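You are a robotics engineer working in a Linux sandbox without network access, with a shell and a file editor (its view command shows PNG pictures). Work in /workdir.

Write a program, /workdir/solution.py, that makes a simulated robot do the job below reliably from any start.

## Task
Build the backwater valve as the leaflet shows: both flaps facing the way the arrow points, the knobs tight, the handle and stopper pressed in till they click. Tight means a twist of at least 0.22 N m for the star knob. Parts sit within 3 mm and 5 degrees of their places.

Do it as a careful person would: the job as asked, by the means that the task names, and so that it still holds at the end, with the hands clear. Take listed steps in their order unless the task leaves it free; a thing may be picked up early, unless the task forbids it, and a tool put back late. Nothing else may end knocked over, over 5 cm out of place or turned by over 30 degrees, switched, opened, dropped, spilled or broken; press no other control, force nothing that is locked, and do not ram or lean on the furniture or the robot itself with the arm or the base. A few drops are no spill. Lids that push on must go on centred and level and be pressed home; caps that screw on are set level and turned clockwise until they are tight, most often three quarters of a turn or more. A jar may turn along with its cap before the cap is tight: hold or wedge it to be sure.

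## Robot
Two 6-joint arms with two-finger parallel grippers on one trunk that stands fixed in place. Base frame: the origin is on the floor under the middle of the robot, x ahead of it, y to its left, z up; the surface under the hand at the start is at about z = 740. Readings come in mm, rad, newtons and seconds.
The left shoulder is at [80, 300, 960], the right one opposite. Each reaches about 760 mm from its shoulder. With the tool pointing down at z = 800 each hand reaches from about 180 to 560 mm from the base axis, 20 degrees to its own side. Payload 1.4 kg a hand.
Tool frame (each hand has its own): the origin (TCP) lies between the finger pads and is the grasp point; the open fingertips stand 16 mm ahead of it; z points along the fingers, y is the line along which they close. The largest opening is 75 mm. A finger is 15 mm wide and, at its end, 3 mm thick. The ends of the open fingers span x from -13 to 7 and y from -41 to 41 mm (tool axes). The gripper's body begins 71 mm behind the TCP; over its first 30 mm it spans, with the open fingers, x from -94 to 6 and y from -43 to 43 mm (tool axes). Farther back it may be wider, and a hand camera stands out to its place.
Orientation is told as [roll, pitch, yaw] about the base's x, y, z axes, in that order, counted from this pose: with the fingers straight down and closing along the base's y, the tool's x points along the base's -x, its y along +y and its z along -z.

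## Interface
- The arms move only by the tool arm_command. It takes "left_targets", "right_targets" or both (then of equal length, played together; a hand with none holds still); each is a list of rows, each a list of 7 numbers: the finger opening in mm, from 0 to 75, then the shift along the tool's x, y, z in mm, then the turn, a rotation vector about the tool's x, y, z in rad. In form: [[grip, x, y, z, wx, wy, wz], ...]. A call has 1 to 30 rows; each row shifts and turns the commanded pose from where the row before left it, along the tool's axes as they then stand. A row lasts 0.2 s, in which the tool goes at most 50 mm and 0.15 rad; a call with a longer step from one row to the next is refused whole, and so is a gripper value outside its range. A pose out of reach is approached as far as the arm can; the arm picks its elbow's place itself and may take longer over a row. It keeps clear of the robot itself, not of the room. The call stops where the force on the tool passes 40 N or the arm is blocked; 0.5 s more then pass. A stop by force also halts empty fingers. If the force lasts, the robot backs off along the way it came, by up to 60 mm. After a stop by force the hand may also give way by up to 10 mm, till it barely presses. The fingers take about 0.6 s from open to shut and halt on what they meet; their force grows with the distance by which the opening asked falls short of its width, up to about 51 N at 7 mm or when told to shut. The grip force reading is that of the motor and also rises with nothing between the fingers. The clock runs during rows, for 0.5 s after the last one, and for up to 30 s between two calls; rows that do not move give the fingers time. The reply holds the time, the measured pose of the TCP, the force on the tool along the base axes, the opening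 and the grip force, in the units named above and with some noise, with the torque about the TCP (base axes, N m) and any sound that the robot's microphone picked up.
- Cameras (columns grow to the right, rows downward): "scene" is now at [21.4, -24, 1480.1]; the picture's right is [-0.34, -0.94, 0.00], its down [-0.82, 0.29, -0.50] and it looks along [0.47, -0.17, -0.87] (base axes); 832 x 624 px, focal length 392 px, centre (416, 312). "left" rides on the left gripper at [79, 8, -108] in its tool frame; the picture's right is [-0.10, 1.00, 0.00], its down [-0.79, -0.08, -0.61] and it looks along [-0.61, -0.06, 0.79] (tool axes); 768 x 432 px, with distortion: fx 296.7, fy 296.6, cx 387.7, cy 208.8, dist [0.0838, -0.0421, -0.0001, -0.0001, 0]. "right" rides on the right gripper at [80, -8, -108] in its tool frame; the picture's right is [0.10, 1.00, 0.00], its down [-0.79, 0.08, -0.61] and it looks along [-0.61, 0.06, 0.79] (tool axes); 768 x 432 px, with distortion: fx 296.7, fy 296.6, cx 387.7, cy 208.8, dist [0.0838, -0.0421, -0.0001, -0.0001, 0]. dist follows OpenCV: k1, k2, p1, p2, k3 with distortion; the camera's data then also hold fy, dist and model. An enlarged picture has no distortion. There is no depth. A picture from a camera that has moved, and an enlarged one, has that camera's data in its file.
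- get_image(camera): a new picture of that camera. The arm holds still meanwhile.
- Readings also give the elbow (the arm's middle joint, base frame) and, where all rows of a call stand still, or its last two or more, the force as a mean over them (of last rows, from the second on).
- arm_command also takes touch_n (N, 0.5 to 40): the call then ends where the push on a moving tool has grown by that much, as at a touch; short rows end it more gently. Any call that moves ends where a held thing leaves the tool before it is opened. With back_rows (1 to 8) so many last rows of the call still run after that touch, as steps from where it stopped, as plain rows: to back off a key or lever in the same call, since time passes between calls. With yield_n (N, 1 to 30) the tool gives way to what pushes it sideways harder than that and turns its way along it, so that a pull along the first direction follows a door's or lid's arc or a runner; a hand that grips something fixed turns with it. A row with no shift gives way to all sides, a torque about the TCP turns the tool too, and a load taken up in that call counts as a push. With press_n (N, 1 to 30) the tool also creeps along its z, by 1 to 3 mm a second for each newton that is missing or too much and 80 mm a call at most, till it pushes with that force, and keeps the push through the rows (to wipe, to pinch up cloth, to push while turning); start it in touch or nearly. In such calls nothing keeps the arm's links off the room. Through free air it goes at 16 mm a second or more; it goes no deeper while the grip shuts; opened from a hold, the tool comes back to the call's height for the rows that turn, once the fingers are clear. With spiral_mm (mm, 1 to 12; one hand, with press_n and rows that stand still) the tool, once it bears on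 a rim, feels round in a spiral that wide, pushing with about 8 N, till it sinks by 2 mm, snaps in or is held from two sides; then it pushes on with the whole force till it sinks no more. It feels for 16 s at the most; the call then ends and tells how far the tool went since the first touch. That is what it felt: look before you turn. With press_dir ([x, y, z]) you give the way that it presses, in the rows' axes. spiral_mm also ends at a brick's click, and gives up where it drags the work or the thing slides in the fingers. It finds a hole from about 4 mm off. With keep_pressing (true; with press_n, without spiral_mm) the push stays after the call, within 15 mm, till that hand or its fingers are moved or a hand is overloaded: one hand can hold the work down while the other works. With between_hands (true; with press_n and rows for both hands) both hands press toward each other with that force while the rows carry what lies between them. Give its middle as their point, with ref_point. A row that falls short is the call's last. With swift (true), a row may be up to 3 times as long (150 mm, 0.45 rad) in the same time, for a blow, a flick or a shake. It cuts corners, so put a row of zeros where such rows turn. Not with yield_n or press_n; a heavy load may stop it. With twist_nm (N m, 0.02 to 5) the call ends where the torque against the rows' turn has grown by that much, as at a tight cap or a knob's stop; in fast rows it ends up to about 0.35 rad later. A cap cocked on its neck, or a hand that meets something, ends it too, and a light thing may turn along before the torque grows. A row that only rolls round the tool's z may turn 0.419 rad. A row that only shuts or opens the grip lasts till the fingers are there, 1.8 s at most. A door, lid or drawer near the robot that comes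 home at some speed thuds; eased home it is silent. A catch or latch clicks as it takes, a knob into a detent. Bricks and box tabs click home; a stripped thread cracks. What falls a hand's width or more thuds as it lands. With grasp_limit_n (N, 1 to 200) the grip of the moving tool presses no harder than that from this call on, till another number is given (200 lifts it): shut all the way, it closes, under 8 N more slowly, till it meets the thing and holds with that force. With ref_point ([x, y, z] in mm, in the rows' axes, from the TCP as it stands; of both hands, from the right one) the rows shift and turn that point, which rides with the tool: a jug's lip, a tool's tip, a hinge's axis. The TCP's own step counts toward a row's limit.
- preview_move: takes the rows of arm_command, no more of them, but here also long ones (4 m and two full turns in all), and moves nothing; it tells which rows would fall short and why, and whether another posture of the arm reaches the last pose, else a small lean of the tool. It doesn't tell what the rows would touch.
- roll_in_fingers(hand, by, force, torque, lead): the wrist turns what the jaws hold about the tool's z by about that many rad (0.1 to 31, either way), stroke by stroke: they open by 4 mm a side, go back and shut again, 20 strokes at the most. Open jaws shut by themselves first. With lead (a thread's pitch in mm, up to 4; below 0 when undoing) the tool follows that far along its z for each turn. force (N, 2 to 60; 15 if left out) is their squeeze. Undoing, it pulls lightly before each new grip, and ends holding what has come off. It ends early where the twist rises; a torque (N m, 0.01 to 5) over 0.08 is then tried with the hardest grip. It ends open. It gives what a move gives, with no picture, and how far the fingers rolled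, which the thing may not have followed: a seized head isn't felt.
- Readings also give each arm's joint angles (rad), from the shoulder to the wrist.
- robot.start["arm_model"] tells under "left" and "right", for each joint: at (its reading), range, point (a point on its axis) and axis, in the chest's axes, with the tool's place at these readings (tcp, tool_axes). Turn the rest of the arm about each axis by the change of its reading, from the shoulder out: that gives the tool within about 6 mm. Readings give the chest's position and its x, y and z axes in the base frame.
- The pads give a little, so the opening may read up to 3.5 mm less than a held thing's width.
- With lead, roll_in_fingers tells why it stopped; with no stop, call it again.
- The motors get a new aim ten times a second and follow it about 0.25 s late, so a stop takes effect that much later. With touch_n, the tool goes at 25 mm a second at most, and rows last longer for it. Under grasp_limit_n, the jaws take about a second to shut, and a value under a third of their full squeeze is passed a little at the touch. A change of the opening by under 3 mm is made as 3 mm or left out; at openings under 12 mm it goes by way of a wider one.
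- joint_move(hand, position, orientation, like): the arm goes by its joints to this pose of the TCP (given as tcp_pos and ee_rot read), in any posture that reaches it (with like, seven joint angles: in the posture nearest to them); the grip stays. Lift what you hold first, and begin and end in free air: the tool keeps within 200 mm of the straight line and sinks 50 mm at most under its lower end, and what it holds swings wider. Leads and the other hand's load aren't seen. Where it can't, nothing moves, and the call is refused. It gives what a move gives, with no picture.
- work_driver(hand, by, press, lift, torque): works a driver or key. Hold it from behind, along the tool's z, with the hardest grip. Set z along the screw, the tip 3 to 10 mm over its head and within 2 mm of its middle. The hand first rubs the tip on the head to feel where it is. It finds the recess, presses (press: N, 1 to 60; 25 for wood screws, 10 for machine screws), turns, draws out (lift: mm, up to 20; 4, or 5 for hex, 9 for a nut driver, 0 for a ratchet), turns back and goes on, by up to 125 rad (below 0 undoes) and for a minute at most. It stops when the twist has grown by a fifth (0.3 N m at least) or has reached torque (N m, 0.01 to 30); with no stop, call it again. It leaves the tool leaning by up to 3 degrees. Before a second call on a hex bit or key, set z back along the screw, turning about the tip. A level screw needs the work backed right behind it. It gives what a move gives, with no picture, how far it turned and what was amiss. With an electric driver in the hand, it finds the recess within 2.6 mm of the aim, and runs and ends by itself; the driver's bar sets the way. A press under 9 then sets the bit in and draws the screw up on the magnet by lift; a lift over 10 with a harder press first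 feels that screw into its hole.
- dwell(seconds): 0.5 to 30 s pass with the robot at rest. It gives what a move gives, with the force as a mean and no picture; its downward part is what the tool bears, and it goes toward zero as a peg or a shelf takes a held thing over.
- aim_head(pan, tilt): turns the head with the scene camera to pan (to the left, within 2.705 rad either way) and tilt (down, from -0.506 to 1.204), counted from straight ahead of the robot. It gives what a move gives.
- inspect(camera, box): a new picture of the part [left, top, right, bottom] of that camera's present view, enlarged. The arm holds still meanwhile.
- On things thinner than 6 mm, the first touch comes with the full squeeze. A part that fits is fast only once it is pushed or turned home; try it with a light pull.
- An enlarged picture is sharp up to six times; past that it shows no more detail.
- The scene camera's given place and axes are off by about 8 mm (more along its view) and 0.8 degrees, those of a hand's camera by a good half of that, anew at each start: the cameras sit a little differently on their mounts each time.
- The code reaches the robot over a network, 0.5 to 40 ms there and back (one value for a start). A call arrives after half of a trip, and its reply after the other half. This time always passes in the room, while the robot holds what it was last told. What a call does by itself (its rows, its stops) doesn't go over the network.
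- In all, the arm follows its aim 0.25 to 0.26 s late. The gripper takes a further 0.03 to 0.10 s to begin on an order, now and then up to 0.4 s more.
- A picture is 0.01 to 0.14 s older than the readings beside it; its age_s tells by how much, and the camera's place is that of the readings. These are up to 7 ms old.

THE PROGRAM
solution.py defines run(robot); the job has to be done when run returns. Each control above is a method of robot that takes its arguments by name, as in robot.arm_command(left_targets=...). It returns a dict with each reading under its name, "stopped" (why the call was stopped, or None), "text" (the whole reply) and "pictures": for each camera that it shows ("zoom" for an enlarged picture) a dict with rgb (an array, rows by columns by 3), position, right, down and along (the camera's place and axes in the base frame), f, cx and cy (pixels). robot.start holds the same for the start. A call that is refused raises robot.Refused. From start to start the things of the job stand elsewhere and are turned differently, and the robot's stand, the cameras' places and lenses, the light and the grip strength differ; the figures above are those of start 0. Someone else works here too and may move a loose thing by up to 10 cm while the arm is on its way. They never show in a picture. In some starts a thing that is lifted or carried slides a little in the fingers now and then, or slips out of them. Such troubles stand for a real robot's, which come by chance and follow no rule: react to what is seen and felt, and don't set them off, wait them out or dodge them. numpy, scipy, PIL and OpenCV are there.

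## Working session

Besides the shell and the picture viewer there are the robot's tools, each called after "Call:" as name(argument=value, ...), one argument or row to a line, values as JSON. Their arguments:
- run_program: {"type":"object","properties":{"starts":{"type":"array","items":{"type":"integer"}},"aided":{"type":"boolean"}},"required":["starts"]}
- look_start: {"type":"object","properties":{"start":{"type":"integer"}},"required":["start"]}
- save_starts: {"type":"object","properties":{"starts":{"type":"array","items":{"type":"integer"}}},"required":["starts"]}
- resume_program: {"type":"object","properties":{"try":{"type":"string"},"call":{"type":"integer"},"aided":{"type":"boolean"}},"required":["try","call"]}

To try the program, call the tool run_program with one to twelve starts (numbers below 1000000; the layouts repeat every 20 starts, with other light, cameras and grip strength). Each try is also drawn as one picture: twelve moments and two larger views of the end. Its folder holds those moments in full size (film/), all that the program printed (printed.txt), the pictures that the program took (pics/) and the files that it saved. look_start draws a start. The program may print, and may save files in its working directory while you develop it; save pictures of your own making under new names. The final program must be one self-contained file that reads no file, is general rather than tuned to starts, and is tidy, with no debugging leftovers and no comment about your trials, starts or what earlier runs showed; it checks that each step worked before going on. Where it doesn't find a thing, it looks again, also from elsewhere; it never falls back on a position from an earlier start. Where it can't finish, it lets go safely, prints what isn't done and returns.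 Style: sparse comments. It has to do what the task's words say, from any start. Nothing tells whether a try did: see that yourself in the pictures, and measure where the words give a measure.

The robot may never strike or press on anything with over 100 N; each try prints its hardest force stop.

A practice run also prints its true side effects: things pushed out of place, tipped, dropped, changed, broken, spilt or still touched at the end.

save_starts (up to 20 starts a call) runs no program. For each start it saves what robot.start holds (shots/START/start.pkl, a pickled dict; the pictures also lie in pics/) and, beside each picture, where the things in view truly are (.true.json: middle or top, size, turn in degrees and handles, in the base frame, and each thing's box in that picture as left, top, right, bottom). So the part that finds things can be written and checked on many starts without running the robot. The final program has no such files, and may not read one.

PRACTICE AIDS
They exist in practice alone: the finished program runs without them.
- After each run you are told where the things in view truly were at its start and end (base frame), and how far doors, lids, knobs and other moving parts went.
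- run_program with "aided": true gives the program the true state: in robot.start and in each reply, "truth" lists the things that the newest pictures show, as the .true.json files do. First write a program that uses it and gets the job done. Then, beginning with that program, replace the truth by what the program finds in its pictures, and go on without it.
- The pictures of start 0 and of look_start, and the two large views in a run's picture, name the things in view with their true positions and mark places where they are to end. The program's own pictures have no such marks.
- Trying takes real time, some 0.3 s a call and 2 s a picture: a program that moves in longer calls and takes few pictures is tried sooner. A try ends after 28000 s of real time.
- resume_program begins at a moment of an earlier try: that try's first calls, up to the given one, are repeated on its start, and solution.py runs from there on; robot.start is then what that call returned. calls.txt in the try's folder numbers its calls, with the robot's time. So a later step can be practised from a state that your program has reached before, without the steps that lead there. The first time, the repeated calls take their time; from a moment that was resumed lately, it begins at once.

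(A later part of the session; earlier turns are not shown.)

```bash
cd /workdir; md5sum solution.py final_063.py; ls runs | tail -8; grep -n "swivel" src/plan.py; grep -n "def grab" -A60 src/act.py
```

```text
00a70b84b947404c23270f3b115ce85e  solution.py
00a70b84b947404c23270f3b115ce85e  final_063.py
061_start113
062_start215
063_start220
063_start221
063_start222
063_start223
063_start224
063_start225
57:        swivel = 6 * math.cos(yaw) ** 4
58:        yield pinch((TEST, 0, 10.5 + tip_drop(lean)), tool_axes(yaw, lean), 36, 3.0 + swivel)
59:        yield pinch((LOCK, 0, 10.5 + tip_drop(lean)), tool_axes(yaw, lean), 23, 3.5 + swivel)
188:    def grab(self, thing, arm, grip):
189-        """Closes the hand on a thing where it is; tells whether it was still near enough to the plan for that."""
190-        planned = thing.T
191-        self.missed.append((arm, planned @ grip.T))
192-        self.other(arm).retire()
193-        arm.fingers(grip.opening)
194-        way, _ = arm.way_out(planned @ grip.T, self.obstacles(), grip.opening)
195-        arm.travel(shifted(planned @ grip.T, BACK_OFF * way))
196-        for by in (25, 0):
197-            self.pinpoint(arm, thing)
198-            T = thing.T
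199-            moved = gap(planned @ grip.T, T @ grip.T)[0] > 12
200-            if moved or arm.joints_for(T @ grip.T)[1] < 0:
201-                self.missed *= not moved
202-                return False
203-            grazing = apply(T @ grip.T, arm.shape().cloud)[:, 2].min() < TABLE + 2.5
204-            self.reach_to(arm, shifted(T @ grip.T, by * way - 2.5 * grazing * UP), 60 if by else 25)
205-        self.clasp(arm, thing, grip)
206-        self.missed.clear()
207-        return True
208-
209-    def take(self, thing, arm, grip):
210-        if self.grab(thing, arm, grip):
211-            thing.home = thing.T if thing.home is None else thing.home
212-            way, _ = arm.way_out(arm.place(), self.obstacles())
213-            T = shifted(arm.place(), lift_off(arm, thing, arm.place(), way, self.obstacles())[0])
214-            for _ in range(8):
215-                if arm.glide(T, 50):
216-                    raise Trouble(f"the {thing.name} does not come free")
217-                if thing.play is ON_BENCH or self.resting_gap(apply(thing.T, thing.shape.cloud)) > 12 or arm.room_at(shifted(T, 20 * UP), []) < 0:
218-                    break
219-                T = shifted(T, 20 * UP)
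220-            arm.settle(T, 4, tries=2)
221-            self.regard(arm)
222-
223-    def lay(self, arm, P):
224-        thing = arm.held
225-        arm.travel(shifted(P, kind_of(thing.shape).lift * UP) @ inv(arm.grasp))
226-        self.regard(arm)
227-        arm.glide(shifted(P, 8 * UP) @ inv(arm.grasp), 40, touch_n=14)
228-        arm.glide(shifted(P, -3 * UP) @ inv(arm.grasp), 12, touch_n=6)
229-        self.unhand(arm)
230-        thing.T, thing.play = P, ON_BENCH
231-        self.draw_back(arm)
232-        self.pinpoint(arm, thing)
233-
234-    def free_spots(self, arm):
235-        """Tool poses that have the held thing a little over the bare bench, each with how awkward a place that is."""
236-        (bench, half), obstacles, load = self.top, self.obstacles(arm), arm.load()
237-        for u in self.rng.uniform(-1, 1, (8000, 4)):
238-            T = pose(apply(bench, (*(u[:2] * half), 0)), tool_axes(math.pi * u[2], 0.5 + 0.5 * u[3]))
239-            T = shifted(T, (TABLE + 30 - apply(T, load)[:, 2].min()) * UP)
240-            points = apply(T, load) - 25 * UP
241-            if self.margin(points).min() > (-20 if arm.askew else 70) and arm.joints_for(T)[1] > 0.1 and arm.room_at(T, obstacles, None, load) > 12:
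242-                room = min(shape.clearance(apply(inv(P), points)) for shape, P in obstacles)
243-                under = np.r_[[points.mean(0)], points] * (1, 1, 0) + (TABLE + 90) * UP
244-                far, hazard = math.dist(under[0, :2], arm.kin.base[:2]), self.hazard(under)
245-                yield 3 * (hazard[0] + hazard.mean()) + abs(far - 380) / 100 - min(room, 60) / 30, T
246-
247-    def set_down(self, arm):
248-        """Lets go of the held thing on a free spot of the bench, where it has to be found anew."""
```

Call:
run_program(
  starts=[226,227,228,229],
)

```text
start 226: the program ran to its end; ended at 2155 s after 1205 calls; force stops 0; side effects: none; picture: runs/064_start226/film.png
truly, at the start (base frame, mm): steel flap gate middle [625.0, 199.0, 815.0], turned 165.0 degrees; black flap gate middle [693.0, 181.0, 815.0], turned 165.0 degrees; lid gasket middle [433.0, 191.0, 757.0], turned -87.0 degrees; backwater valve lid middle [585.0, -431.0, 758.0], turned 2.0 degrees; star knob middle [396.0, -115.0, 753.0], turned -107.0 degrees; star knob middle [419.0, -208.0, 753.0], turned -44.0 degrees; star knob middle [399.0, -34.0, 753.0], turned -7.0 degrees; star knob middle [332.0, -424.0, 753.0], turned 144.0 degrees; locking handle middle [400.0, -288.0, 752.0], turned 109.0 degrees; test stopper middle [433.0, -516.0, 756.0], turned 75.0 degrees; lever block middle [415.0, -390.0, 757.0], turned -90.0 degrees; gasket rest middle [433.0, 191.0, 748.0], turned -87.0 degrees; gate rack middle [664.0, 188.0, 762.0], turned -15.0 degrees
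truly, at the end (base frame, mm): steel flap gate middle [571.0, -97.0, 823.0], turned -90.0 degrees; lid gasket middle [570.0, -139.0, 891.0], turned -90.0 degrees; backwater valve lid middle [571.0, -141.0, 911.0], turned -90.0 degrees; star knob middle [494.0, -44.0, 914.0], turned -37.0 degrees; star knob middle [648.0, -44.0, 914.0], turned -43.0 degrees; star knob middle [648.0, -236.0, 914.0], turned 38.0 degrees; star knob middle [493.0, -238.0, 914.0], turned -85.0 degrees; locking handle middle [571.0, -199.0, 912.0], turned 90.0 degrees; test stopper middle [571.0, -77.0, 917.0], turned -160.0 degrees; lever block middle [415.0, -390.0, 757.0], turned -90.0 degrees
The knob 1 holds 0.35 N m.
The knob 2 holds 0.44 N m.
The knob 3 holds 0.43 N m.
The knob 4 holds 0.40 N m.
The valve is built.

start 227: the program ran to its end; ended at 1961 s after 1023 calls; force stops 0; side effects: none; picture: runs/064_start227/film.png
truly, at the start (base frame, mm): steel flap gate middle [330.0, 685.0, 815.0], turned -103.0 degrees; black flap gate middle [346.0, 753.0, 815.0], turned -103.0 degrees; lid gasket middle [123.0, 585.0, 757.0], turned -49.0 degrees; backwater valve lid middle [632.0, 224.0, 758.0], turned -48.0 degrees; star knob middle [336.0, 258.0, 753.0], turned 180.0 degrees; star knob middle [280.0, 299.0, 753.0], turned -120.0 degrees; star knob middle [579.0, 395.0, 753.0], turned -145.0 degrees; star knob middle [541.0, 457.0, 753.0], turned -19.0 degrees; locking handle middle [493.0, 5.0, 752.0], turned 139.0 degrees; test stopper middle [555.0, 72.0, 756.0], turned -124.0 degrees; gasket rest middle [123.0, 585.0, 748.0], turned -49.0 degrees; gate rack middle [339.0, 724.0, 762.0], turned 77.0 degrees; lever block middle [463.0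, 124.0, 757.0], turned -45.0 degrees
truly, at the end (base frame, mm): lid gasket middle [396.0, 410.0, 891.0], turned 135.0 degrees; backwater valve lid middle [396.0, 411.0, 911.0], turned -45.0 degrees; star knob middle [272.0, 425.0, 914.0], turned 160.0 degrees; star knob middle [409.0, 287.0, 914.0], turned 171.0 degrees; star knob middle [518.0, 396.0, 914.0], turned -167.0 degrees; star knob middle [383.0, 534.0, 914.0], turned 19.0 degrees; locking handle middle [437.0, 370.0, 912.0], turned 135.0 degrees; test stopper middle [350.0, 457.0, 917.0], turned -80.0 degrees; gasket rest middle [122.0, 585.0, 748.0], turned -49.0 degrees; gate rack middle [339.0, 724.0, 762.0], turned 77.0 degrees
The knob 1 holds 0.42 N m.
The knob 2 holds 0.38 N m.
The knob 3 holds 0.30 N m.
The knob 4 holds 0.40 N m.
The valve is built.

start 228: the program ran to its end; ended at 848 s after 325 calls; force stops 0; side effects: none; picture: runs/064_start228/film.png
truly, at the start (base frame, mm): steel flap gate middle [643.0, 226.0, 815.0], turned -176.0 degrees; black flap gate middle [713.0, 231.0, 815.0], turned -176.0 degrees; lid gasket middle [411.0, 234.0, 757.0], turned -87.0 degrees; backwater valve lid middle [577.0, -368.0, 758.0], turned -83.0 degrees; star knob middle [550.0, 185.0, 753.0], turned -64.0 degrees; star knob middle [381.0, -381.0, 753.0], turned -15.0 degrees; star knob middle [379.0, -2.0, 753.0], turned 59.0 degrees; locking handle middle [359.0, -112.0, 752.0], turned 144.0 degrees; test stopper middle [455.0, -180.0, 756.0], turned 74.0 degrees; lever block middle [415.0, -290.0, 757.0], turned -90.0 degrees; gasket rest middle [411.0, 234.0, 748.0], turned -87.0 degrees; gate rack middle [683.0, 229.0, 762.0], turned 4.0 degrees
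truly, at the end (base frame, mm): steel flap gate middle [570.0, 2.0, 823.0], turned -90.0 degrees; lid gasket middle [569.0, -41.0, 891.0], turned 90.0 degrees; backwater valve lid middle [570.0, -41.0, 911.0], turned -90.0 degrees; star knob middle [550.0, 185.0, 753.0], turned -64.0 degrees; star knob middle [748.0, -159.0, 753.0], turned -158.0 degrees; star knob middle [381.0, -381.0, 753.0], turned -15.0 degrees; star knob middle [379.0, -2.0, 753.0], turned 59.0 degrees; locking handle middle [359.0, -112.0, 752.0], turned 144.0 degrees; test stopper middle [455.0, -180.0, 756.0], turned 74.0 degrees
no way found to press on the knob 1; trying again
no way found to press on the knob 1; trying again
no way found to press on the knob 1; trying again
no way found to press on the knob 1; trying again
no way found to press on the knob 1; trying again
no way found to press on the knob 1; trying again
no way found to press on the knob 1; trying again
no way found to press on the knob 1; trying again
no way found to press on the knob 1; trying again
no way found to press on the knob 1; trying again
no way found to press on the knob 1; trying again
Stopped: no way found to press on the knob 1. Not done: knob 1, knob 2, knob 3, knob 4, handle, stopper.

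start 229: the program ran to its end; ended at 2211 s after 1226 calls; force stops 0; side effects: none; picture: runs/064_start229/film.png
truly, at the start (base frame, mm): steel flap gate middle [658.0, 230.0, 815.0], turned 149.0 degrees; black flap gate middle [718.0, 194.0, 815.0], turned 149.0 degrees; lid gasket middle [479.0, 280.0, 757.0], turned -81.0 degrees; backwater valve lid middle [596.0, -416.0, 758.0], turned 0.0 degrees; star knob middle [425.0, -271.0, 753.0], turned 100.0 degrees; star knob middle [342.0, -71.0, 753.0], turned -168.0 degrees; star knob middle [373.0, -190.0, 753.0], turned -160.0 degrees; star knob middle [474.0, 88.0, 753.0], turned 137.0 degrees; locking handle middle [382.0, -424.0, 752.0], turned 174.0 degrees; test stopper middle [436.0, -96.0, 756.0], turned 176.0 degrees; lever block middle [415.0, -340.0, 757.0], turned -90.0 degrees; gasket rest middle [479.0, 280.0, 748.0], turned -81.0 degrees; gate rack middle [692.0, 209.0, 762.0], turned -31.0 degrees
truly, at the end (base frame, mm): steel flap gate middle [570.0, -48.0, 823.0], turned -90.0 degrees; black flap gate middle [569.0, -118.0, 823.0], turned -90.0 degrees; lid gasket middle [570.0, -90.0, 891.0], turned -90.0 degrees; backwater valve lid middle [570.0, -89.0, 911.0], turned -90.0 degrees; star knob middle [646.0, -188.0, 914.0], turned -138.0 degrees; star knob middle [494.0, -188.0, 914.0], turned -62.0 degrees; star knob middle [493.0, 6.0, 914.0], turned -98.0 degrees; star knob middle [646.0, 7.0, 914.0], turned -177.0 degrees; locking handle middle [570.0, -147.0, 912.0], turned 92.0 degrees; test stopper middle [569.0, -25.0, 917.0], turned -167.0 degrees
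The knob 1 holds 0.35 N m.
The knob 2 holds 0.37 N m.
The knob 3 holds 0.37 N m.
The knob 4 holds 0.36 N m.
The valve is built.
```

```bash
cd /workdir; cat runs/064_start228/printed.txt | tail -20; tail -30 runs/064_start228/calls.txt | cut -c1-200; ls runs/064_start228 | head -30; ls runs | grep -E "start(8|28|48|68|88|108|208)$"
```

```text
no way found to press on the knob 1; trying again
no way found to press on the knob 1; trying again
no way found to press on the knob 1; trying again
no way found to press on the knob 1; trying again
no way found to press on the knob 1; trying again
no way found to press on the knob 1; trying again
no way found to press on the knob 1; trying again
no way found to press on the knob 1; trying again
no way found to press on the knob 1; trying again
no way found to press on the knob 1; trying again
no way found to press on the knob 1; trying again
Stopped: no way found to press on the knob 1. Not done: knob 1, knob 2, knob 3, knob 4, handle, stopper.
296 683.9 s get_image
297 684.2 s inspect
298 684.4 s inspect
299 685.5 s arm_command
300 686.4 s arm_command
301 687.3 s arm_command
302 688.4 s arm_command
303 689.8 s arm_command
304 690.9 s arm_command
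305 690.9 s get_image
306 691.2 s inspect
307 691.4 s inspect
308 692.7 s arm_command
309 694.2 s arm_command
310 699.5 s arm_command
311 705.5 s arm_command
312 705.5 s inspect
313 705.8 s get_image
314 705.8 s get_image
315 719.2 s get_image
316 731.7 s get_image
317 745.3 s get_image
318 758.5 s get_image
319 771.7 s get_image
320 784.3 s get_image
321 796.8 s get_image
322 809.3 s get_image
323 821.9 s get_image
324 835.4 s get_image
325 848.5 s get_image
calls.txt
film
film.png
pics
printed.txt
solution.py
025_start8
027_start8
028_start8
032_start48
035_start68
047_start88
048_start108
051_start208
```

View /workdir/runs/064_start228/film.png

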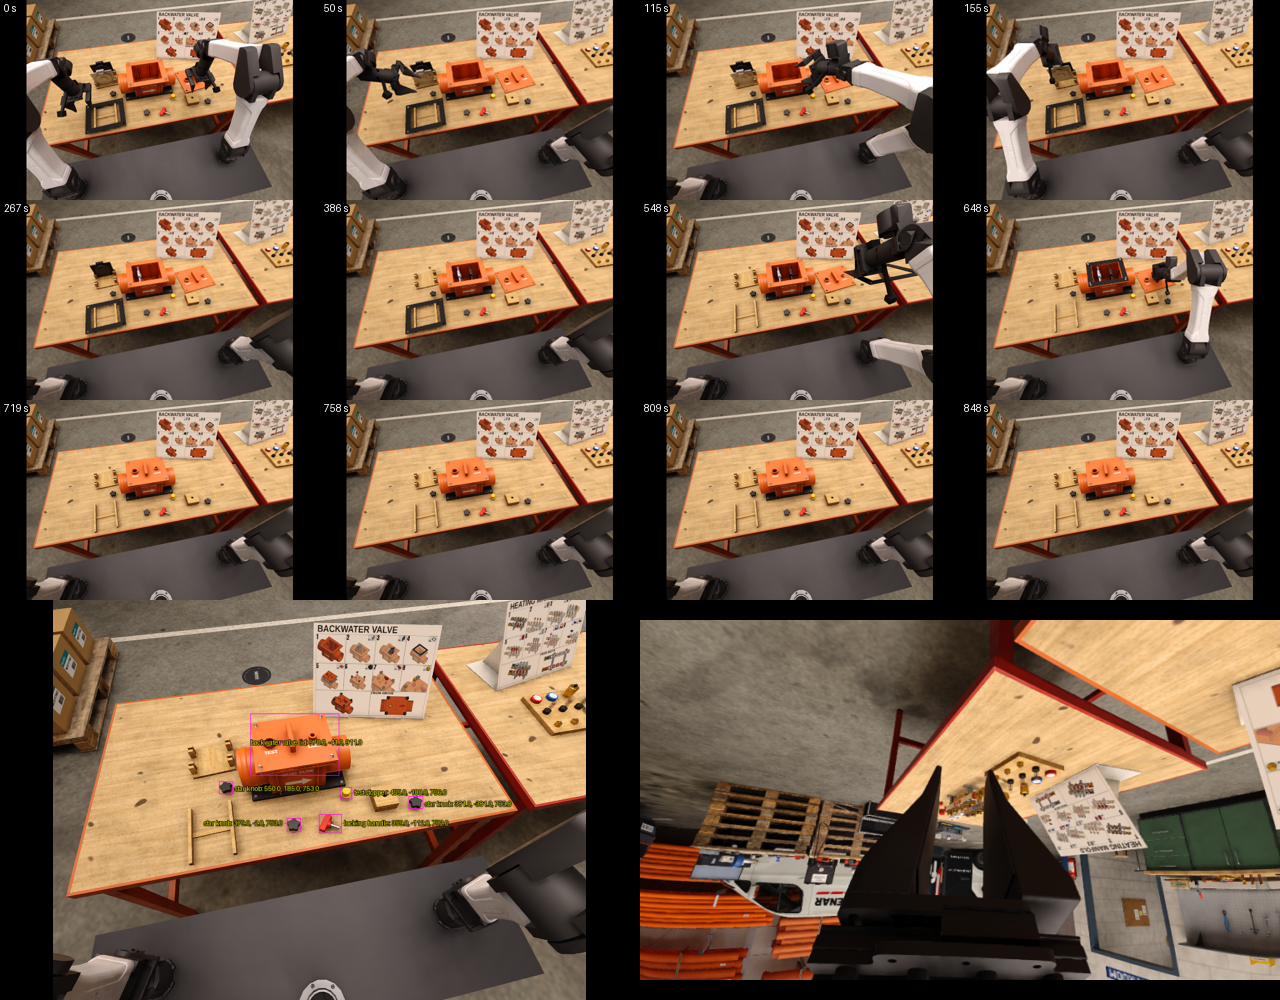

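```bash
cd /workdir; cat src/act.py
```

```text
# ---------------------------------------------------------------- handling things

ARM_SLOP, GRASP_SLOP = stiffness((2, 2, 2, 0.006, 0.006, 0.006)), vec(2.5, 0.6, 2.5, 0.012, 0.06, 0.012)
ALONG_PADS = vec(1, 0, 1, 0, 1, 0)
HEAD_SURE = stiffness((0.3, 0.3, 0.3, 0.001, 0.001, 0.001))
RUB, DRAG = 2.5, 60.0  # N, mm
IN_HAND = (5, 5, 5, 0.02, 0.02, 0.02)


def in_series(*infos):
    """The information that is left when the errors of several measurements add up."""
    return np.linalg.inv(sum(np.linalg.inv(info + stiffness((100, 100, 100, 1, 1, 1))) for info in infos))


def sideways_doubt(info, points, centre):
    """How far (mm, one sigma) these points may be off sideways."""
    J = np.array([np.r_[axis, np.cross(p - centre, axis)] for p in points for axis in np.eye(3)[:2]])
    return math.sqrt(((J @ np.linalg.inv(info)) * J).sum(1).max())


def grasp_slop(arm, scale=1.0):
    spread, axis = np.linalg.inv(stiffness(GRASP_SLOP * (1 + (scale - 1) * ALONG_PADS), arm.place()[:3, :3])), arm.held.T[:3, 2]
    spread[3:, 3:] += kind_of(arm.held.shape).spin ** 2 * np.outer(axis, axis)
    return np.linalg.inv(spread)


def between_pads(arm, grasp):
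    """The nearest grasp that lies flat between the pads."""
    ideal = inv(arm.hold.T)
    return twisted(ideal, twist_between(ideal, grasp, TIPS) * ALONG_PADS, TIPS)


def upper_points(thing):
    """Points on the thing's upper side, the middle first."""
    points = apply(thing.T, thing.shape.cloud)
    for x, y, _ in np.r_[[points.mean(0)], spread_out(0.8 * points + 0.2 * points.mean(0), 8)]:
        column = np.array([(x, y, z) for z in np.arange(points[:, 2].max(), TABLE, -1)])
        yield from column[thing.shape.distance(apply(inv(thing.T), column)) < 0][:1]


def edge_on(thing, view):
    return thing.shape is GATE and abs(unit(thing.middle() - view.T[:3, 3]) @ thing.T[:3, 0]) < 0.25


class Hands(Bench):
    def __init__(self, robot):
        super().__init__(robot)
        self.valve, self.built = BODY, ["body"]

    def holder(self, thing):
        return next((arm for arm in self.arms if arm.held is thing), None)

    # ---- measuring

    def spot(self, arm, thing, loose):
        """Fits a thing that this hand does not hold in its view; returns its pose if it is there."""
        view = arm.look(thing.corners(), 14).without(thing.name)
        fit = find_edges(thing.shape, thing.T, [view], loose)
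        if fit.support > 0.4 and coloured(SORTS[thing.name], fit.T, view, 0.3):
            return fit.T

    def pinpoint(self, arm, thing):
        """Corrects the pose of a loose thing from close by; one that is gone is looked for round there."""
        T = self.spot(arm, thing, thing.play)
        if T is None:
            del self.things[thing.name]
            self.scan(arm)
            raise Trouble(f"the {thing.name} is not where it should be")
        thing.T = T @ pose(R=rz(-yaw_of(inv(thing.T) @ T))) if thing.shape is STOPPER else T

    def regard(self, arm, view=None):
        """Finds how the held thing sits in the fingers; returns how sure that is."""
        thing, tool = arm.held, arm.place()
        if edge_on(thing, arm.sight()):
            return grasp_slop(arm)
        view = (view or arm.look(thing.corners(), 15)).without(thing.name)
        fits = [find_edges(thing.shape, tool @ arm.taken, [view], grasp_slop(arm, scale), apply(tool, TIPS)) for scale in (1, 3)]
        slid = fits[1].support > max(fits[0].support + 0.08, 0.5) and fits[1].count > max(60, 0.9 * fits[0].count * (fits[0].support > 0.5))
        fit = fits[slid]
        seen, arm.askew = fit.support > 0.4 and fit.count > 30, fit.support < 0.4 and fit.count > 60
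        if arm.askew:
            self.check_swing(arm, arm)
            raise Trouble(f"the {thing.name} does not sit right in the fingers")
        if seen:
            thing.T, arm.grasp = fit.T, inv(tool) @ fit.T
            arm.taken = between_pads(arm, arm.grasp) if slid else arm.taken
        return fit.info * seen + grasp_slop(arm)

    def set_by_valve(self, arm, view, centre):
        """Corrects an arm, and its view, by how the valve shows; returns how sure that is."""
        prior = ARM_SLOP if arm.sure is None else arm.sure
        fit = find_edges(self.valve, self.body.T, [view.without(*self.built)], prior, centre)
        if fit.support < 0.45:
            return prior
        change = self.body.T @ inv(fit.T)
        view.T, arm.local = change @ view.T, change @ arm.local
        return fit.info + ARM_SLOP

    def gauge(self, arm, lead, watcher):
        """Finds where the held thing truly is against the valve; lead is its points that matter."""
        thing, centre = arm.held, apply(arm.place(), TIPS)
        points = apply(thing.T, lead)
        focus = np.r_[thing.corners(), points - 20 * UP]
        view = arm.look(focus, 45)
        in_hand, at_valve = self.regard(arm, view), self.set_by_valve(arm, view, centre)
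        found = T = arm.place() @ arm.grasp
        info, unseen = in_series(in_hand, at_valve), edge_on(thing, arm.sight())
        for camera in filter(None, (watcher, self.head)):
            gain = in_series(camera.sight().without(thing.name).information(thing.shape, T, centre), HEAD_SURE)
            gain = gain * (not edge_on(thing, camera.sight()))
            if camera is watcher or sideways_doubt(info + gain, points, centre) < sideways_doubt(info, points, centre) - 0.06:
                view, sure = camera.look(focus, 50), HEAD_SURE
                if camera is watcher:
                    sure = watcher.sure = self.set_by_valve(watcher, view, centre)
                view = view.without(thing.name)
                fit = find_edges(thing.shape, found, [view], in_series(info, sure) / 2, centre, spacing=4)
                if camera is watcher and unseen:
                    slid = find_edges(thing.shape, found, [view], in_series(info, sure, grasp_slop(arm, 3)), centre, spacing=4)
                    fit = slid if slid.support > fit.support + 0.08 else fit
                    if fit.support < 0.42:
                        self.check_swing(arm, watcher)
                if fit.support > 0.4:
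                    found, info = fit.T, info + in_series(fit.info, sure)
        slid_by = np.linalg.solve(in_hand, in_series(in_hand, at_valve) @ twist_between(T, found, centre))
        arm.grasp = inv(arm.place()) @ twisted(T, slid_by, centre)
        arm.taken = between_pads(arm, arm.grasp)
        arm.grasp = arm.taken if unseen else arm.grasp
        thing.T, arm.local = found, found @ inv(arm.place() @ arm.grasp) @ arm.local

    def check_swing(self, arm, watcher):
        """Looks whether the held thing has swung round between the pads."""
        thing, tool, centre = arm.held, arm.place(), apply(arm.place(), TIPS)
        view = watcher.look(centre, 190).without(thing.name)
        starts = [turned(tool @ arm.grasp, rot(a * tool[:3, 1]), centre) for a in angles(-120, 120, 15)]
        fits = [find_edges(thing.shape, T, [view], in_series(grasp_slop(arm, 2), ARM_SLOP), centre, spacing=4) for T in starts]
        fit = max(fits, key=lambda fit: fit.support * (fit.count > 60))
        if fit.support > 0.5 and gap(fit.T, thing.T)[1] > 0.15:
            arm.grasp = arm.taken = between_pads(arm, inv(tool) @ fit.T)
            thing.T, arm.askew = tool @ arm.grasp, False
            raise Trouble(f"the {thing.name} has swung in the fingers")

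    def post_watcher(self, arm, poses, lead):
        """Sends the free hand to where its camera best adds to this one's view of the held thing."""
        watcher, thing, centre = self.other(arm), arm.held, apply(arm.place(), TIPS)

        def information(view, known=0):
            return in_series(view.without(thing.name).information(thing.shape, thing.T, centre) * (not edge_on(thing, view)) + known,
                             view.without(*self.built).information(self.valve, self.body.T, centre) + ARM_SLOP)

        def doubt(q):
            return sideways_doubt(known + information(watcher.sight(watcher.place(q) @ watcher.mount)), thing.corners(), centre)

        known = information(arm.sight(), grasp_slop(arm))
        obstacles = self.obstacles(watcher) + [b for P in poses for b in arm.bodies(arm.joints_for(P @ inv(arm.grasp))[0], OPEN)]
        for q in sorted(self.near_views(watcher, apply(poses[1], lead).mean(0), 180, 0.1, obstacles, 45, 40), key=doubt)[:3]:
            with contextlib.suppress(Trouble):
                watcher.travel(q, 40)
                return watcher

    # ---- taking and laying

    def reach_to(self, arm, T, speed):
        start = arm.place()
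        stop = arm.glide(T, speed, touch_n=14)
        if gap(arm.place(), T)[0] > 3.5 if stop else arm.settle(T, 1.2) > 6:
            arm.aim = arm.read
            arm.glide(start)
            raise Trouble(f"the {arm.name} hand met something")

    def clasp(self, arm, thing, grip):
        arm.fingers(0)
        if not (arm.opening > 8 if grip.cost == ANYHOW else -4.5 < arm.opening - grip.width < 3):
            arm.fingers(grip.opening)
            raise Trouble(f"the {thing.name} was not gripped")
        arm.held, arm.hold, arm.askew, thing.view = thing, grip._replace(width=arm.opening + 0.5), False, None
        arm.grasp = arm.taken = between_pads(arm, inv(arm.place()) @ thing.T)

    def unhand(self, arm, spare=None):
        thing, arm.held = arm.held, None
        arm.fingers(arm.hold.width + (spare or kind_of(thing.shape).spare))

    def draw_back(self, arm):
        arm.aim = arm.read
        arm.glide(shifted(arm.place(), 50 * arm.way_out(arm.place(), self.obstacles())[0]))

    def grab(self, thing, arm, grip):
        """Closes the hand on a thing where it is; tells whether it was still near enough to the plan for that."""
        planned = thing.T
        self.missed.append((arm, planned @ grip.T))
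        self.other(arm).retire()
        arm.fingers(grip.opening)
        way, _ = arm.way_out(planned @ grip.T, self.obstacles(), grip.opening)
        arm.travel(shifted(planned @ grip.T, BACK_OFF * way))
        for by in (25, 0):
            self.pinpoint(arm, thing)
            T = thing.T
            moved = gap(planned @ grip.T, T @ grip.T)[0] > 12
            if moved or arm.joints_for(T @ grip.T)[1] < 0:
                self.missed *= not moved
                return False
            grazing = apply(T @ grip.T, arm.shape().cloud)[:, 2].min() < TABLE + 2.5
            self.reach_to(arm, shifted(T @ grip.T, by * way - 2.5 * grazing * UP), 60 if by else 25)
        self.clasp(arm, thing, grip)
        self.missed.clear()
        return True

    def take(self, thing, arm, grip):
        if self.grab(thing, arm, grip):
            thing.home = thing.T if thing.home is None else thing.home
            way, _ = arm.way_out(arm.place(), self.obstacles())
            T = shifted(arm.place(), lift_off(arm, thing, arm.place(), way, self.obstacles())[0])
            for _ in range(8):
                if arm.glide(T, 50):
                    raise Trouble(f"the {thing.name} does not come free")
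                if thing.play is ON_BENCH or self.resting_gap(apply(thing.T, thing.shape.cloud)) > 12 or arm.room_at(shifted(T, 20 * UP), []) < 0:
                    break
                T = shifted(T, 20 * UP)
            arm.settle(T, 4, tries=2)
            self.regard(arm)

    def lay(self, arm, P):
        thing = arm.held
        arm.travel(shifted(P, kind_of(thing.shape).lift * UP) @ inv(arm.grasp))
        self.regard(arm)
        arm.glide(shifted(P, 8 * UP) @ inv(arm.grasp), 40, touch_n=14)
        arm.glide(shifted(P, -3 * UP) @ inv(arm.grasp), 12, touch_n=6)
        self.unhand(arm)
        thing.T, thing.play = P, ON_BENCH
        self.draw_back(arm)
        self.pinpoint(arm, thing)

    def free_spots(self, arm):
        """Tool poses that have the held thing a little over the bare bench, each with how awkward a place that is."""
        (bench, half), obstacles, load = self.top, self.obstacles(arm), arm.load()
        for u in self.rng.uniform(-1, 1, (8000, 4)):
            T = pose(apply(bench, (*(u[:2] * half), 0)), tool_axes(math.pi * u[2], 0.5 + 0.5 * u[3]))
            T = shifted(T, (TABLE + 30 - apply(T, load)[:, 2].min()) * UP)
            points = apply(T, load) - 25 * UP
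            if self.margin(points).min() > (-20 if arm.askew else 70) and arm.joints_for(T)[1] > 0.1 and arm.room_at(T, obstacles, None, load) > 12:
                room = min(shape.clearance(apply(inv(P), points)) for shape, P in obstacles)
                under = np.r_[[points.mean(0)], points] * (1, 1, 0) + (TABLE + 90) * UP
                far, hazard = math.dist(under[0, :2], arm.kin.base[:2]), self.hazard(under)
                yield 3 * (hazard[0] + hazard.mean()) + abs(far - 380) / 100 - min(room, 60) / 30, T

    def set_down(self, arm):
        """Lets go of the held thing on a free spot of the bench, where it has to be found anew."""
        name, spots = arm.held.name, list(self.free_spots(arm))
        arm.askew = arm.askew and bool(spots)
        _, T = min(spots or self.free_spots(arm), key=lambda spot: spot[0], default=(0, None))
        if T is None:
            raise Trouble(f"no room to set the {name} down")
        arm.travel(T)
        arm.glide(shifted(T, (TABLE + 20 - T[2, 3] if arm.askew else -34) * UP), 15, touch_n=6)
        self.unhand(arm, 25)
        del self.things[name]
        self.draw_back(arm)

    def pressing_pose(self, thing, tops, ways):
        """An arm and a pose for pressing with shut fingers on one of the points and going one of the ways, and those two."""
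        obstacles = self.obstacles(without=[thing])
        axes = [tool_axes(yaw, lean) for yaw, lean in itertools.product(angles(0, 345, 15), angles(-5, 55, 5))]
        tips = [vec(math.copysign(4, -R[2, 0]), 0, 15.5) for R in axes]
        for way, top in itertools.product(ways, tops):
            options, poses = [], np.array([pose(top - R @ tip, R) for R, tip in zip(axes, tips)])
            for arm in self.arms:
                margins = np.array([arm.margins(shifted(poses, shift)) for shift in (0 * UP, 45 * UP, way)])
                for k in np.flatnonzero(margins.min(0) > 0.08):
                    wrist_load = np.linalg.norm(arm.kin.levers(arm.joints_for(poses[k])[0], tips[k])[3:, 2])
                    options.append((wrist_load / 60 + strain(margins[0, k]), arm, poses[k]))
            for _, arm, T in sorted(options, key=lambda option: option[0]):
                if all(arm.room_at(shifted(T, shift - 3 * UP), obstacles, 0) > 2 for shift in (0, way, way / 2, 48 * UP)):
                    return arm, T, top, way
        raise Trouble(f"no way found to press on the {thing.name}")

    def cost_to_take(self, thing, shift, obstacles):
        planner = Planner(self, Thing(thing.name, thing.shape, shifted(thing.T, shift)), [])
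        planner.obstacles = obstacles
        return planner.first_hold()[0]

    def drag(self, thing):
        """Draws a thing a little way under the shut fingertips, towards where it can be taken."""
        obstacles, points = self.obstacles(without=[thing]), apply(thing.T, thing.shape.cloud)

        def cost(way):
            rooms = np.array([[min(shape.clearance(apply(inv(T), P)), 0) for shape, T in obstacles] for P in (points, points + way)])
            clash = np.abs(np.diff(rooms, axis=0).clip(max=0)).sum()
            return min(self.cost_to_take(thing, way, obstacles), 12) + clash + 3 * self.hazard(points + way).mean()

        ways = sorted((DRAG * rz(a)[:, 0] for a in angles(0, 340, 20)), key=cost)[:7]
        arm, T, top, way = self.pressing_pose(thing, list(upper_points(thing)), ways)
        self.other(arm).retire()
        arm.fingers(0)
        arm.travel(shifted(T, 45 * UP))
        seen = self.spot(arm, thing, thing.play)
        T = T if seen is None else shifted(T, (seen @ inv(thing.T) @ np.r_[top, 1])[:3] - top)
        del self.things[thing.name]
        arm.glide(shifted(T, 8 * UP), 30, touch_n=10)
        pushes = [(0, k / 4) for k in range(4)] + [(share, 1) for share in np.linspace(0, 1, 16)]
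        arm.send([arm.aim_for(shifted(T, share * way), part * (4 * unit(way) - 9 * UP), top + share * way) for share, part in pushes])
        arm.glide(arm.place(), 60)
        arm.glide(shifted(arm.place(), 45 * UP), 60)

    def move_aside(self, thing):
        """Gets a thing, in whatever way it can, to where there is more room."""
        if not self.holder(thing):
            cost, arm, grip = Planner(self, thing, [], grips_anyhow(thing)).first_hold()
            if np.isfinite(cost):
                self.take(thing, arm, grip)
            else:
                self.drag(thing)
        if self.holder(thing):
            self.set_down(self.holder(thing))

    def hand_over(self, giver, P, taker, grip):
        thing = giver.held
        taker.retire()
        giver.travel(P @ inv(giver.grasp))
        self.regard(giver)
        taker.fingers(grip.opening)
        taker.travel(backed(thing.T @ grip.T, 60, 0))
        try:
            for by in (25, 0):
                T = self.spot(taker, thing, IN_HAND)
                if T is not None:
                    taker.local = thing.T @ inv(T) @ taker.local
                elif by:
                    raise Trouble(f"the {taker.name} hand's camera does not make out the {thing.name}")
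                self.reach_to(taker, backed(thing.T @ grip.T, by, 0), 60 if by else 25)
            self.clasp(taker, thing, grip)
        except Trouble:
            taker.glide(backed(taker.place(), 45, 0), 50)
            raise
        self.unhand(giver, 20)
        giver.glide(backed(giver.place(), 60, 0))
        giver.retire()
        self.regard(taker)

    def bring(self, thing, goals):
        """Gets the thing into a hold from which it can reach a goal; returns the arm and that goal's poses."""
        for _ in range(10):
            try:
                (what, *step), arm = Planner(self, thing, goals).solve()[0], self.holder(thing)
            except NoWay:
                self.move_aside(thing)
                raise
            if what == "put":
                return arm, step[0]
            if what == "take":
                self.take(thing, *step)
            elif what == "lay":
                self.lay(arm, *step)
            else:
                self.hand_over(arm, *step)
        raise Trouble(f"no good hold on the {thing.name}")

    # ---- putting in

    def line_up(self, arm, P, lead, watcher):
        for _ in range(3):
            arm.glide(P @ inv(arm.grasp), 40)
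            arm.settle(P @ inv(arm.grasp), 1.0, apply(arm.grasp, lead), 3)
            before = apply(arm.held.T, lead)
            self.gauge(arm, lead, watcher)
            if np.abs(apply(arm.held.T, lead) - before)[:, :2].max() < 0.7:
                break
        arm.settle(P @ inv(arm.grasp), 0.6, apply(arm.grasp, lead), 8)

    def work_in(self, arm, P, force):
        """Bears on the held thing where it has come to rest, and rubs it round in a spiral so that it can slip in."""
        P = shifted(P, (arm.held.T - P)[2, 3] * UP)
        ways = [rz(k * math.pi / 4)[:, 0] * share for k, share in enumerate(np.r_[0, np.linspace(0, 1, 17), [1] * 6, 0.5, 0])]
        aims = [arm.aim_for(shifted(P, way) @ inv(arm.grasp), force * (0.9 * way - UP), P[:3, 3]) for way in ways]
        arm.send(aims + aims[-1:])

    def lower(self, arm, end, short):
        """Takes the held thing down to the end in growing steps, working it past what it catches on."""
        step, stuck, worked = 6.0, 0, 0
        for _ in range(25):
            high = (arm.held.T - end)[2, 3]
            to = max(high - step, 0)
            arm.glide(shifted(end, to * UP) @ inv(arm.grasp), 20, touch_n=14)
            step, high = 1.6 * step, (arm.held.T - end)[2, 3]
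            if high - to > 3.2 and high > short:
                if stuck == 3 or worked == 4:
                    break
                self.work_in(arm, end, RUB * (1 + stuck))
                step, stuck, worked = 6.0, (stuck + 1) * (high - (arm.held.T - end)[2, 3] < 2.5 + stuck), worked + 1
            elif to == 0 or high - to > 3.2:
                return True
        return False

    def put(self, thing, goals, lead, short):
        """Lowers the thing from a goal's first pose by way of the second to within short of the third, and holds on."""
        arm, poses = self.bring(thing, goals)
        self.other(arm).retire()
        arm.travel(poses[0] @ inv(arm.grasp))
        watcher = self.post_watcher(arm, poses, lead)
        self.gauge(arm, lead, watcher)
        for _ in range(4):
            self.line_up(arm, poses[1], lead, watcher)
            if self.lower(arm, poses[2], short):
                self.gauge(arm, lead, watcher)
                off = apply(thing.T, lead) - apply(poses[2], lead)
                if np.linalg.norm(off[:, :2].mean(0)) < 5.5 and off[:, 2].max() < short + 2:
                    return arm, poses
            arm.glide(shifted(poses[1], 3 * UP) @ inv(arm.grasp), 30, touch_n=20)
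        raise Trouble(f"the {thing.name} does not go in")

    def leave(self, arm):
        """Takes an open hand off the work, and both arms out of the way."""
        self.draw_back(arm)
        self.other(arm).retire()
        arm.retire()

    def clear_off(self, arm):
        """After a mishap: frees the hand from whatever it is close to, leaving what sticks fast, and parks the arm."""
        arm.aim = arm.read
        if not arm.held and arm.grip == 0:
            arm.fingers(arm.opening + 14)
        if arm.held:
            with contextlib.suppress(Trouble):
                self.regard(arm)
        for _ in range(5):
            if arm.room(arm.q, self.obstacles(arm), None, arm.load()) > 20:
                break
            start = arm.place()
            arm.glide(shifted(start, 25 * (UP if arm.held else arm.way_out(start, self.obstacles(arm))[0])), 40)
            if arm.held and (arm.place() - start)[2, 3] < 12 and arm.force[2] < -8:
                arm.glide(start, 40)
                self.unhand(arm)
        if arm.held and arm.askew:
            self.set_down(arm)
        arm.retire()
```

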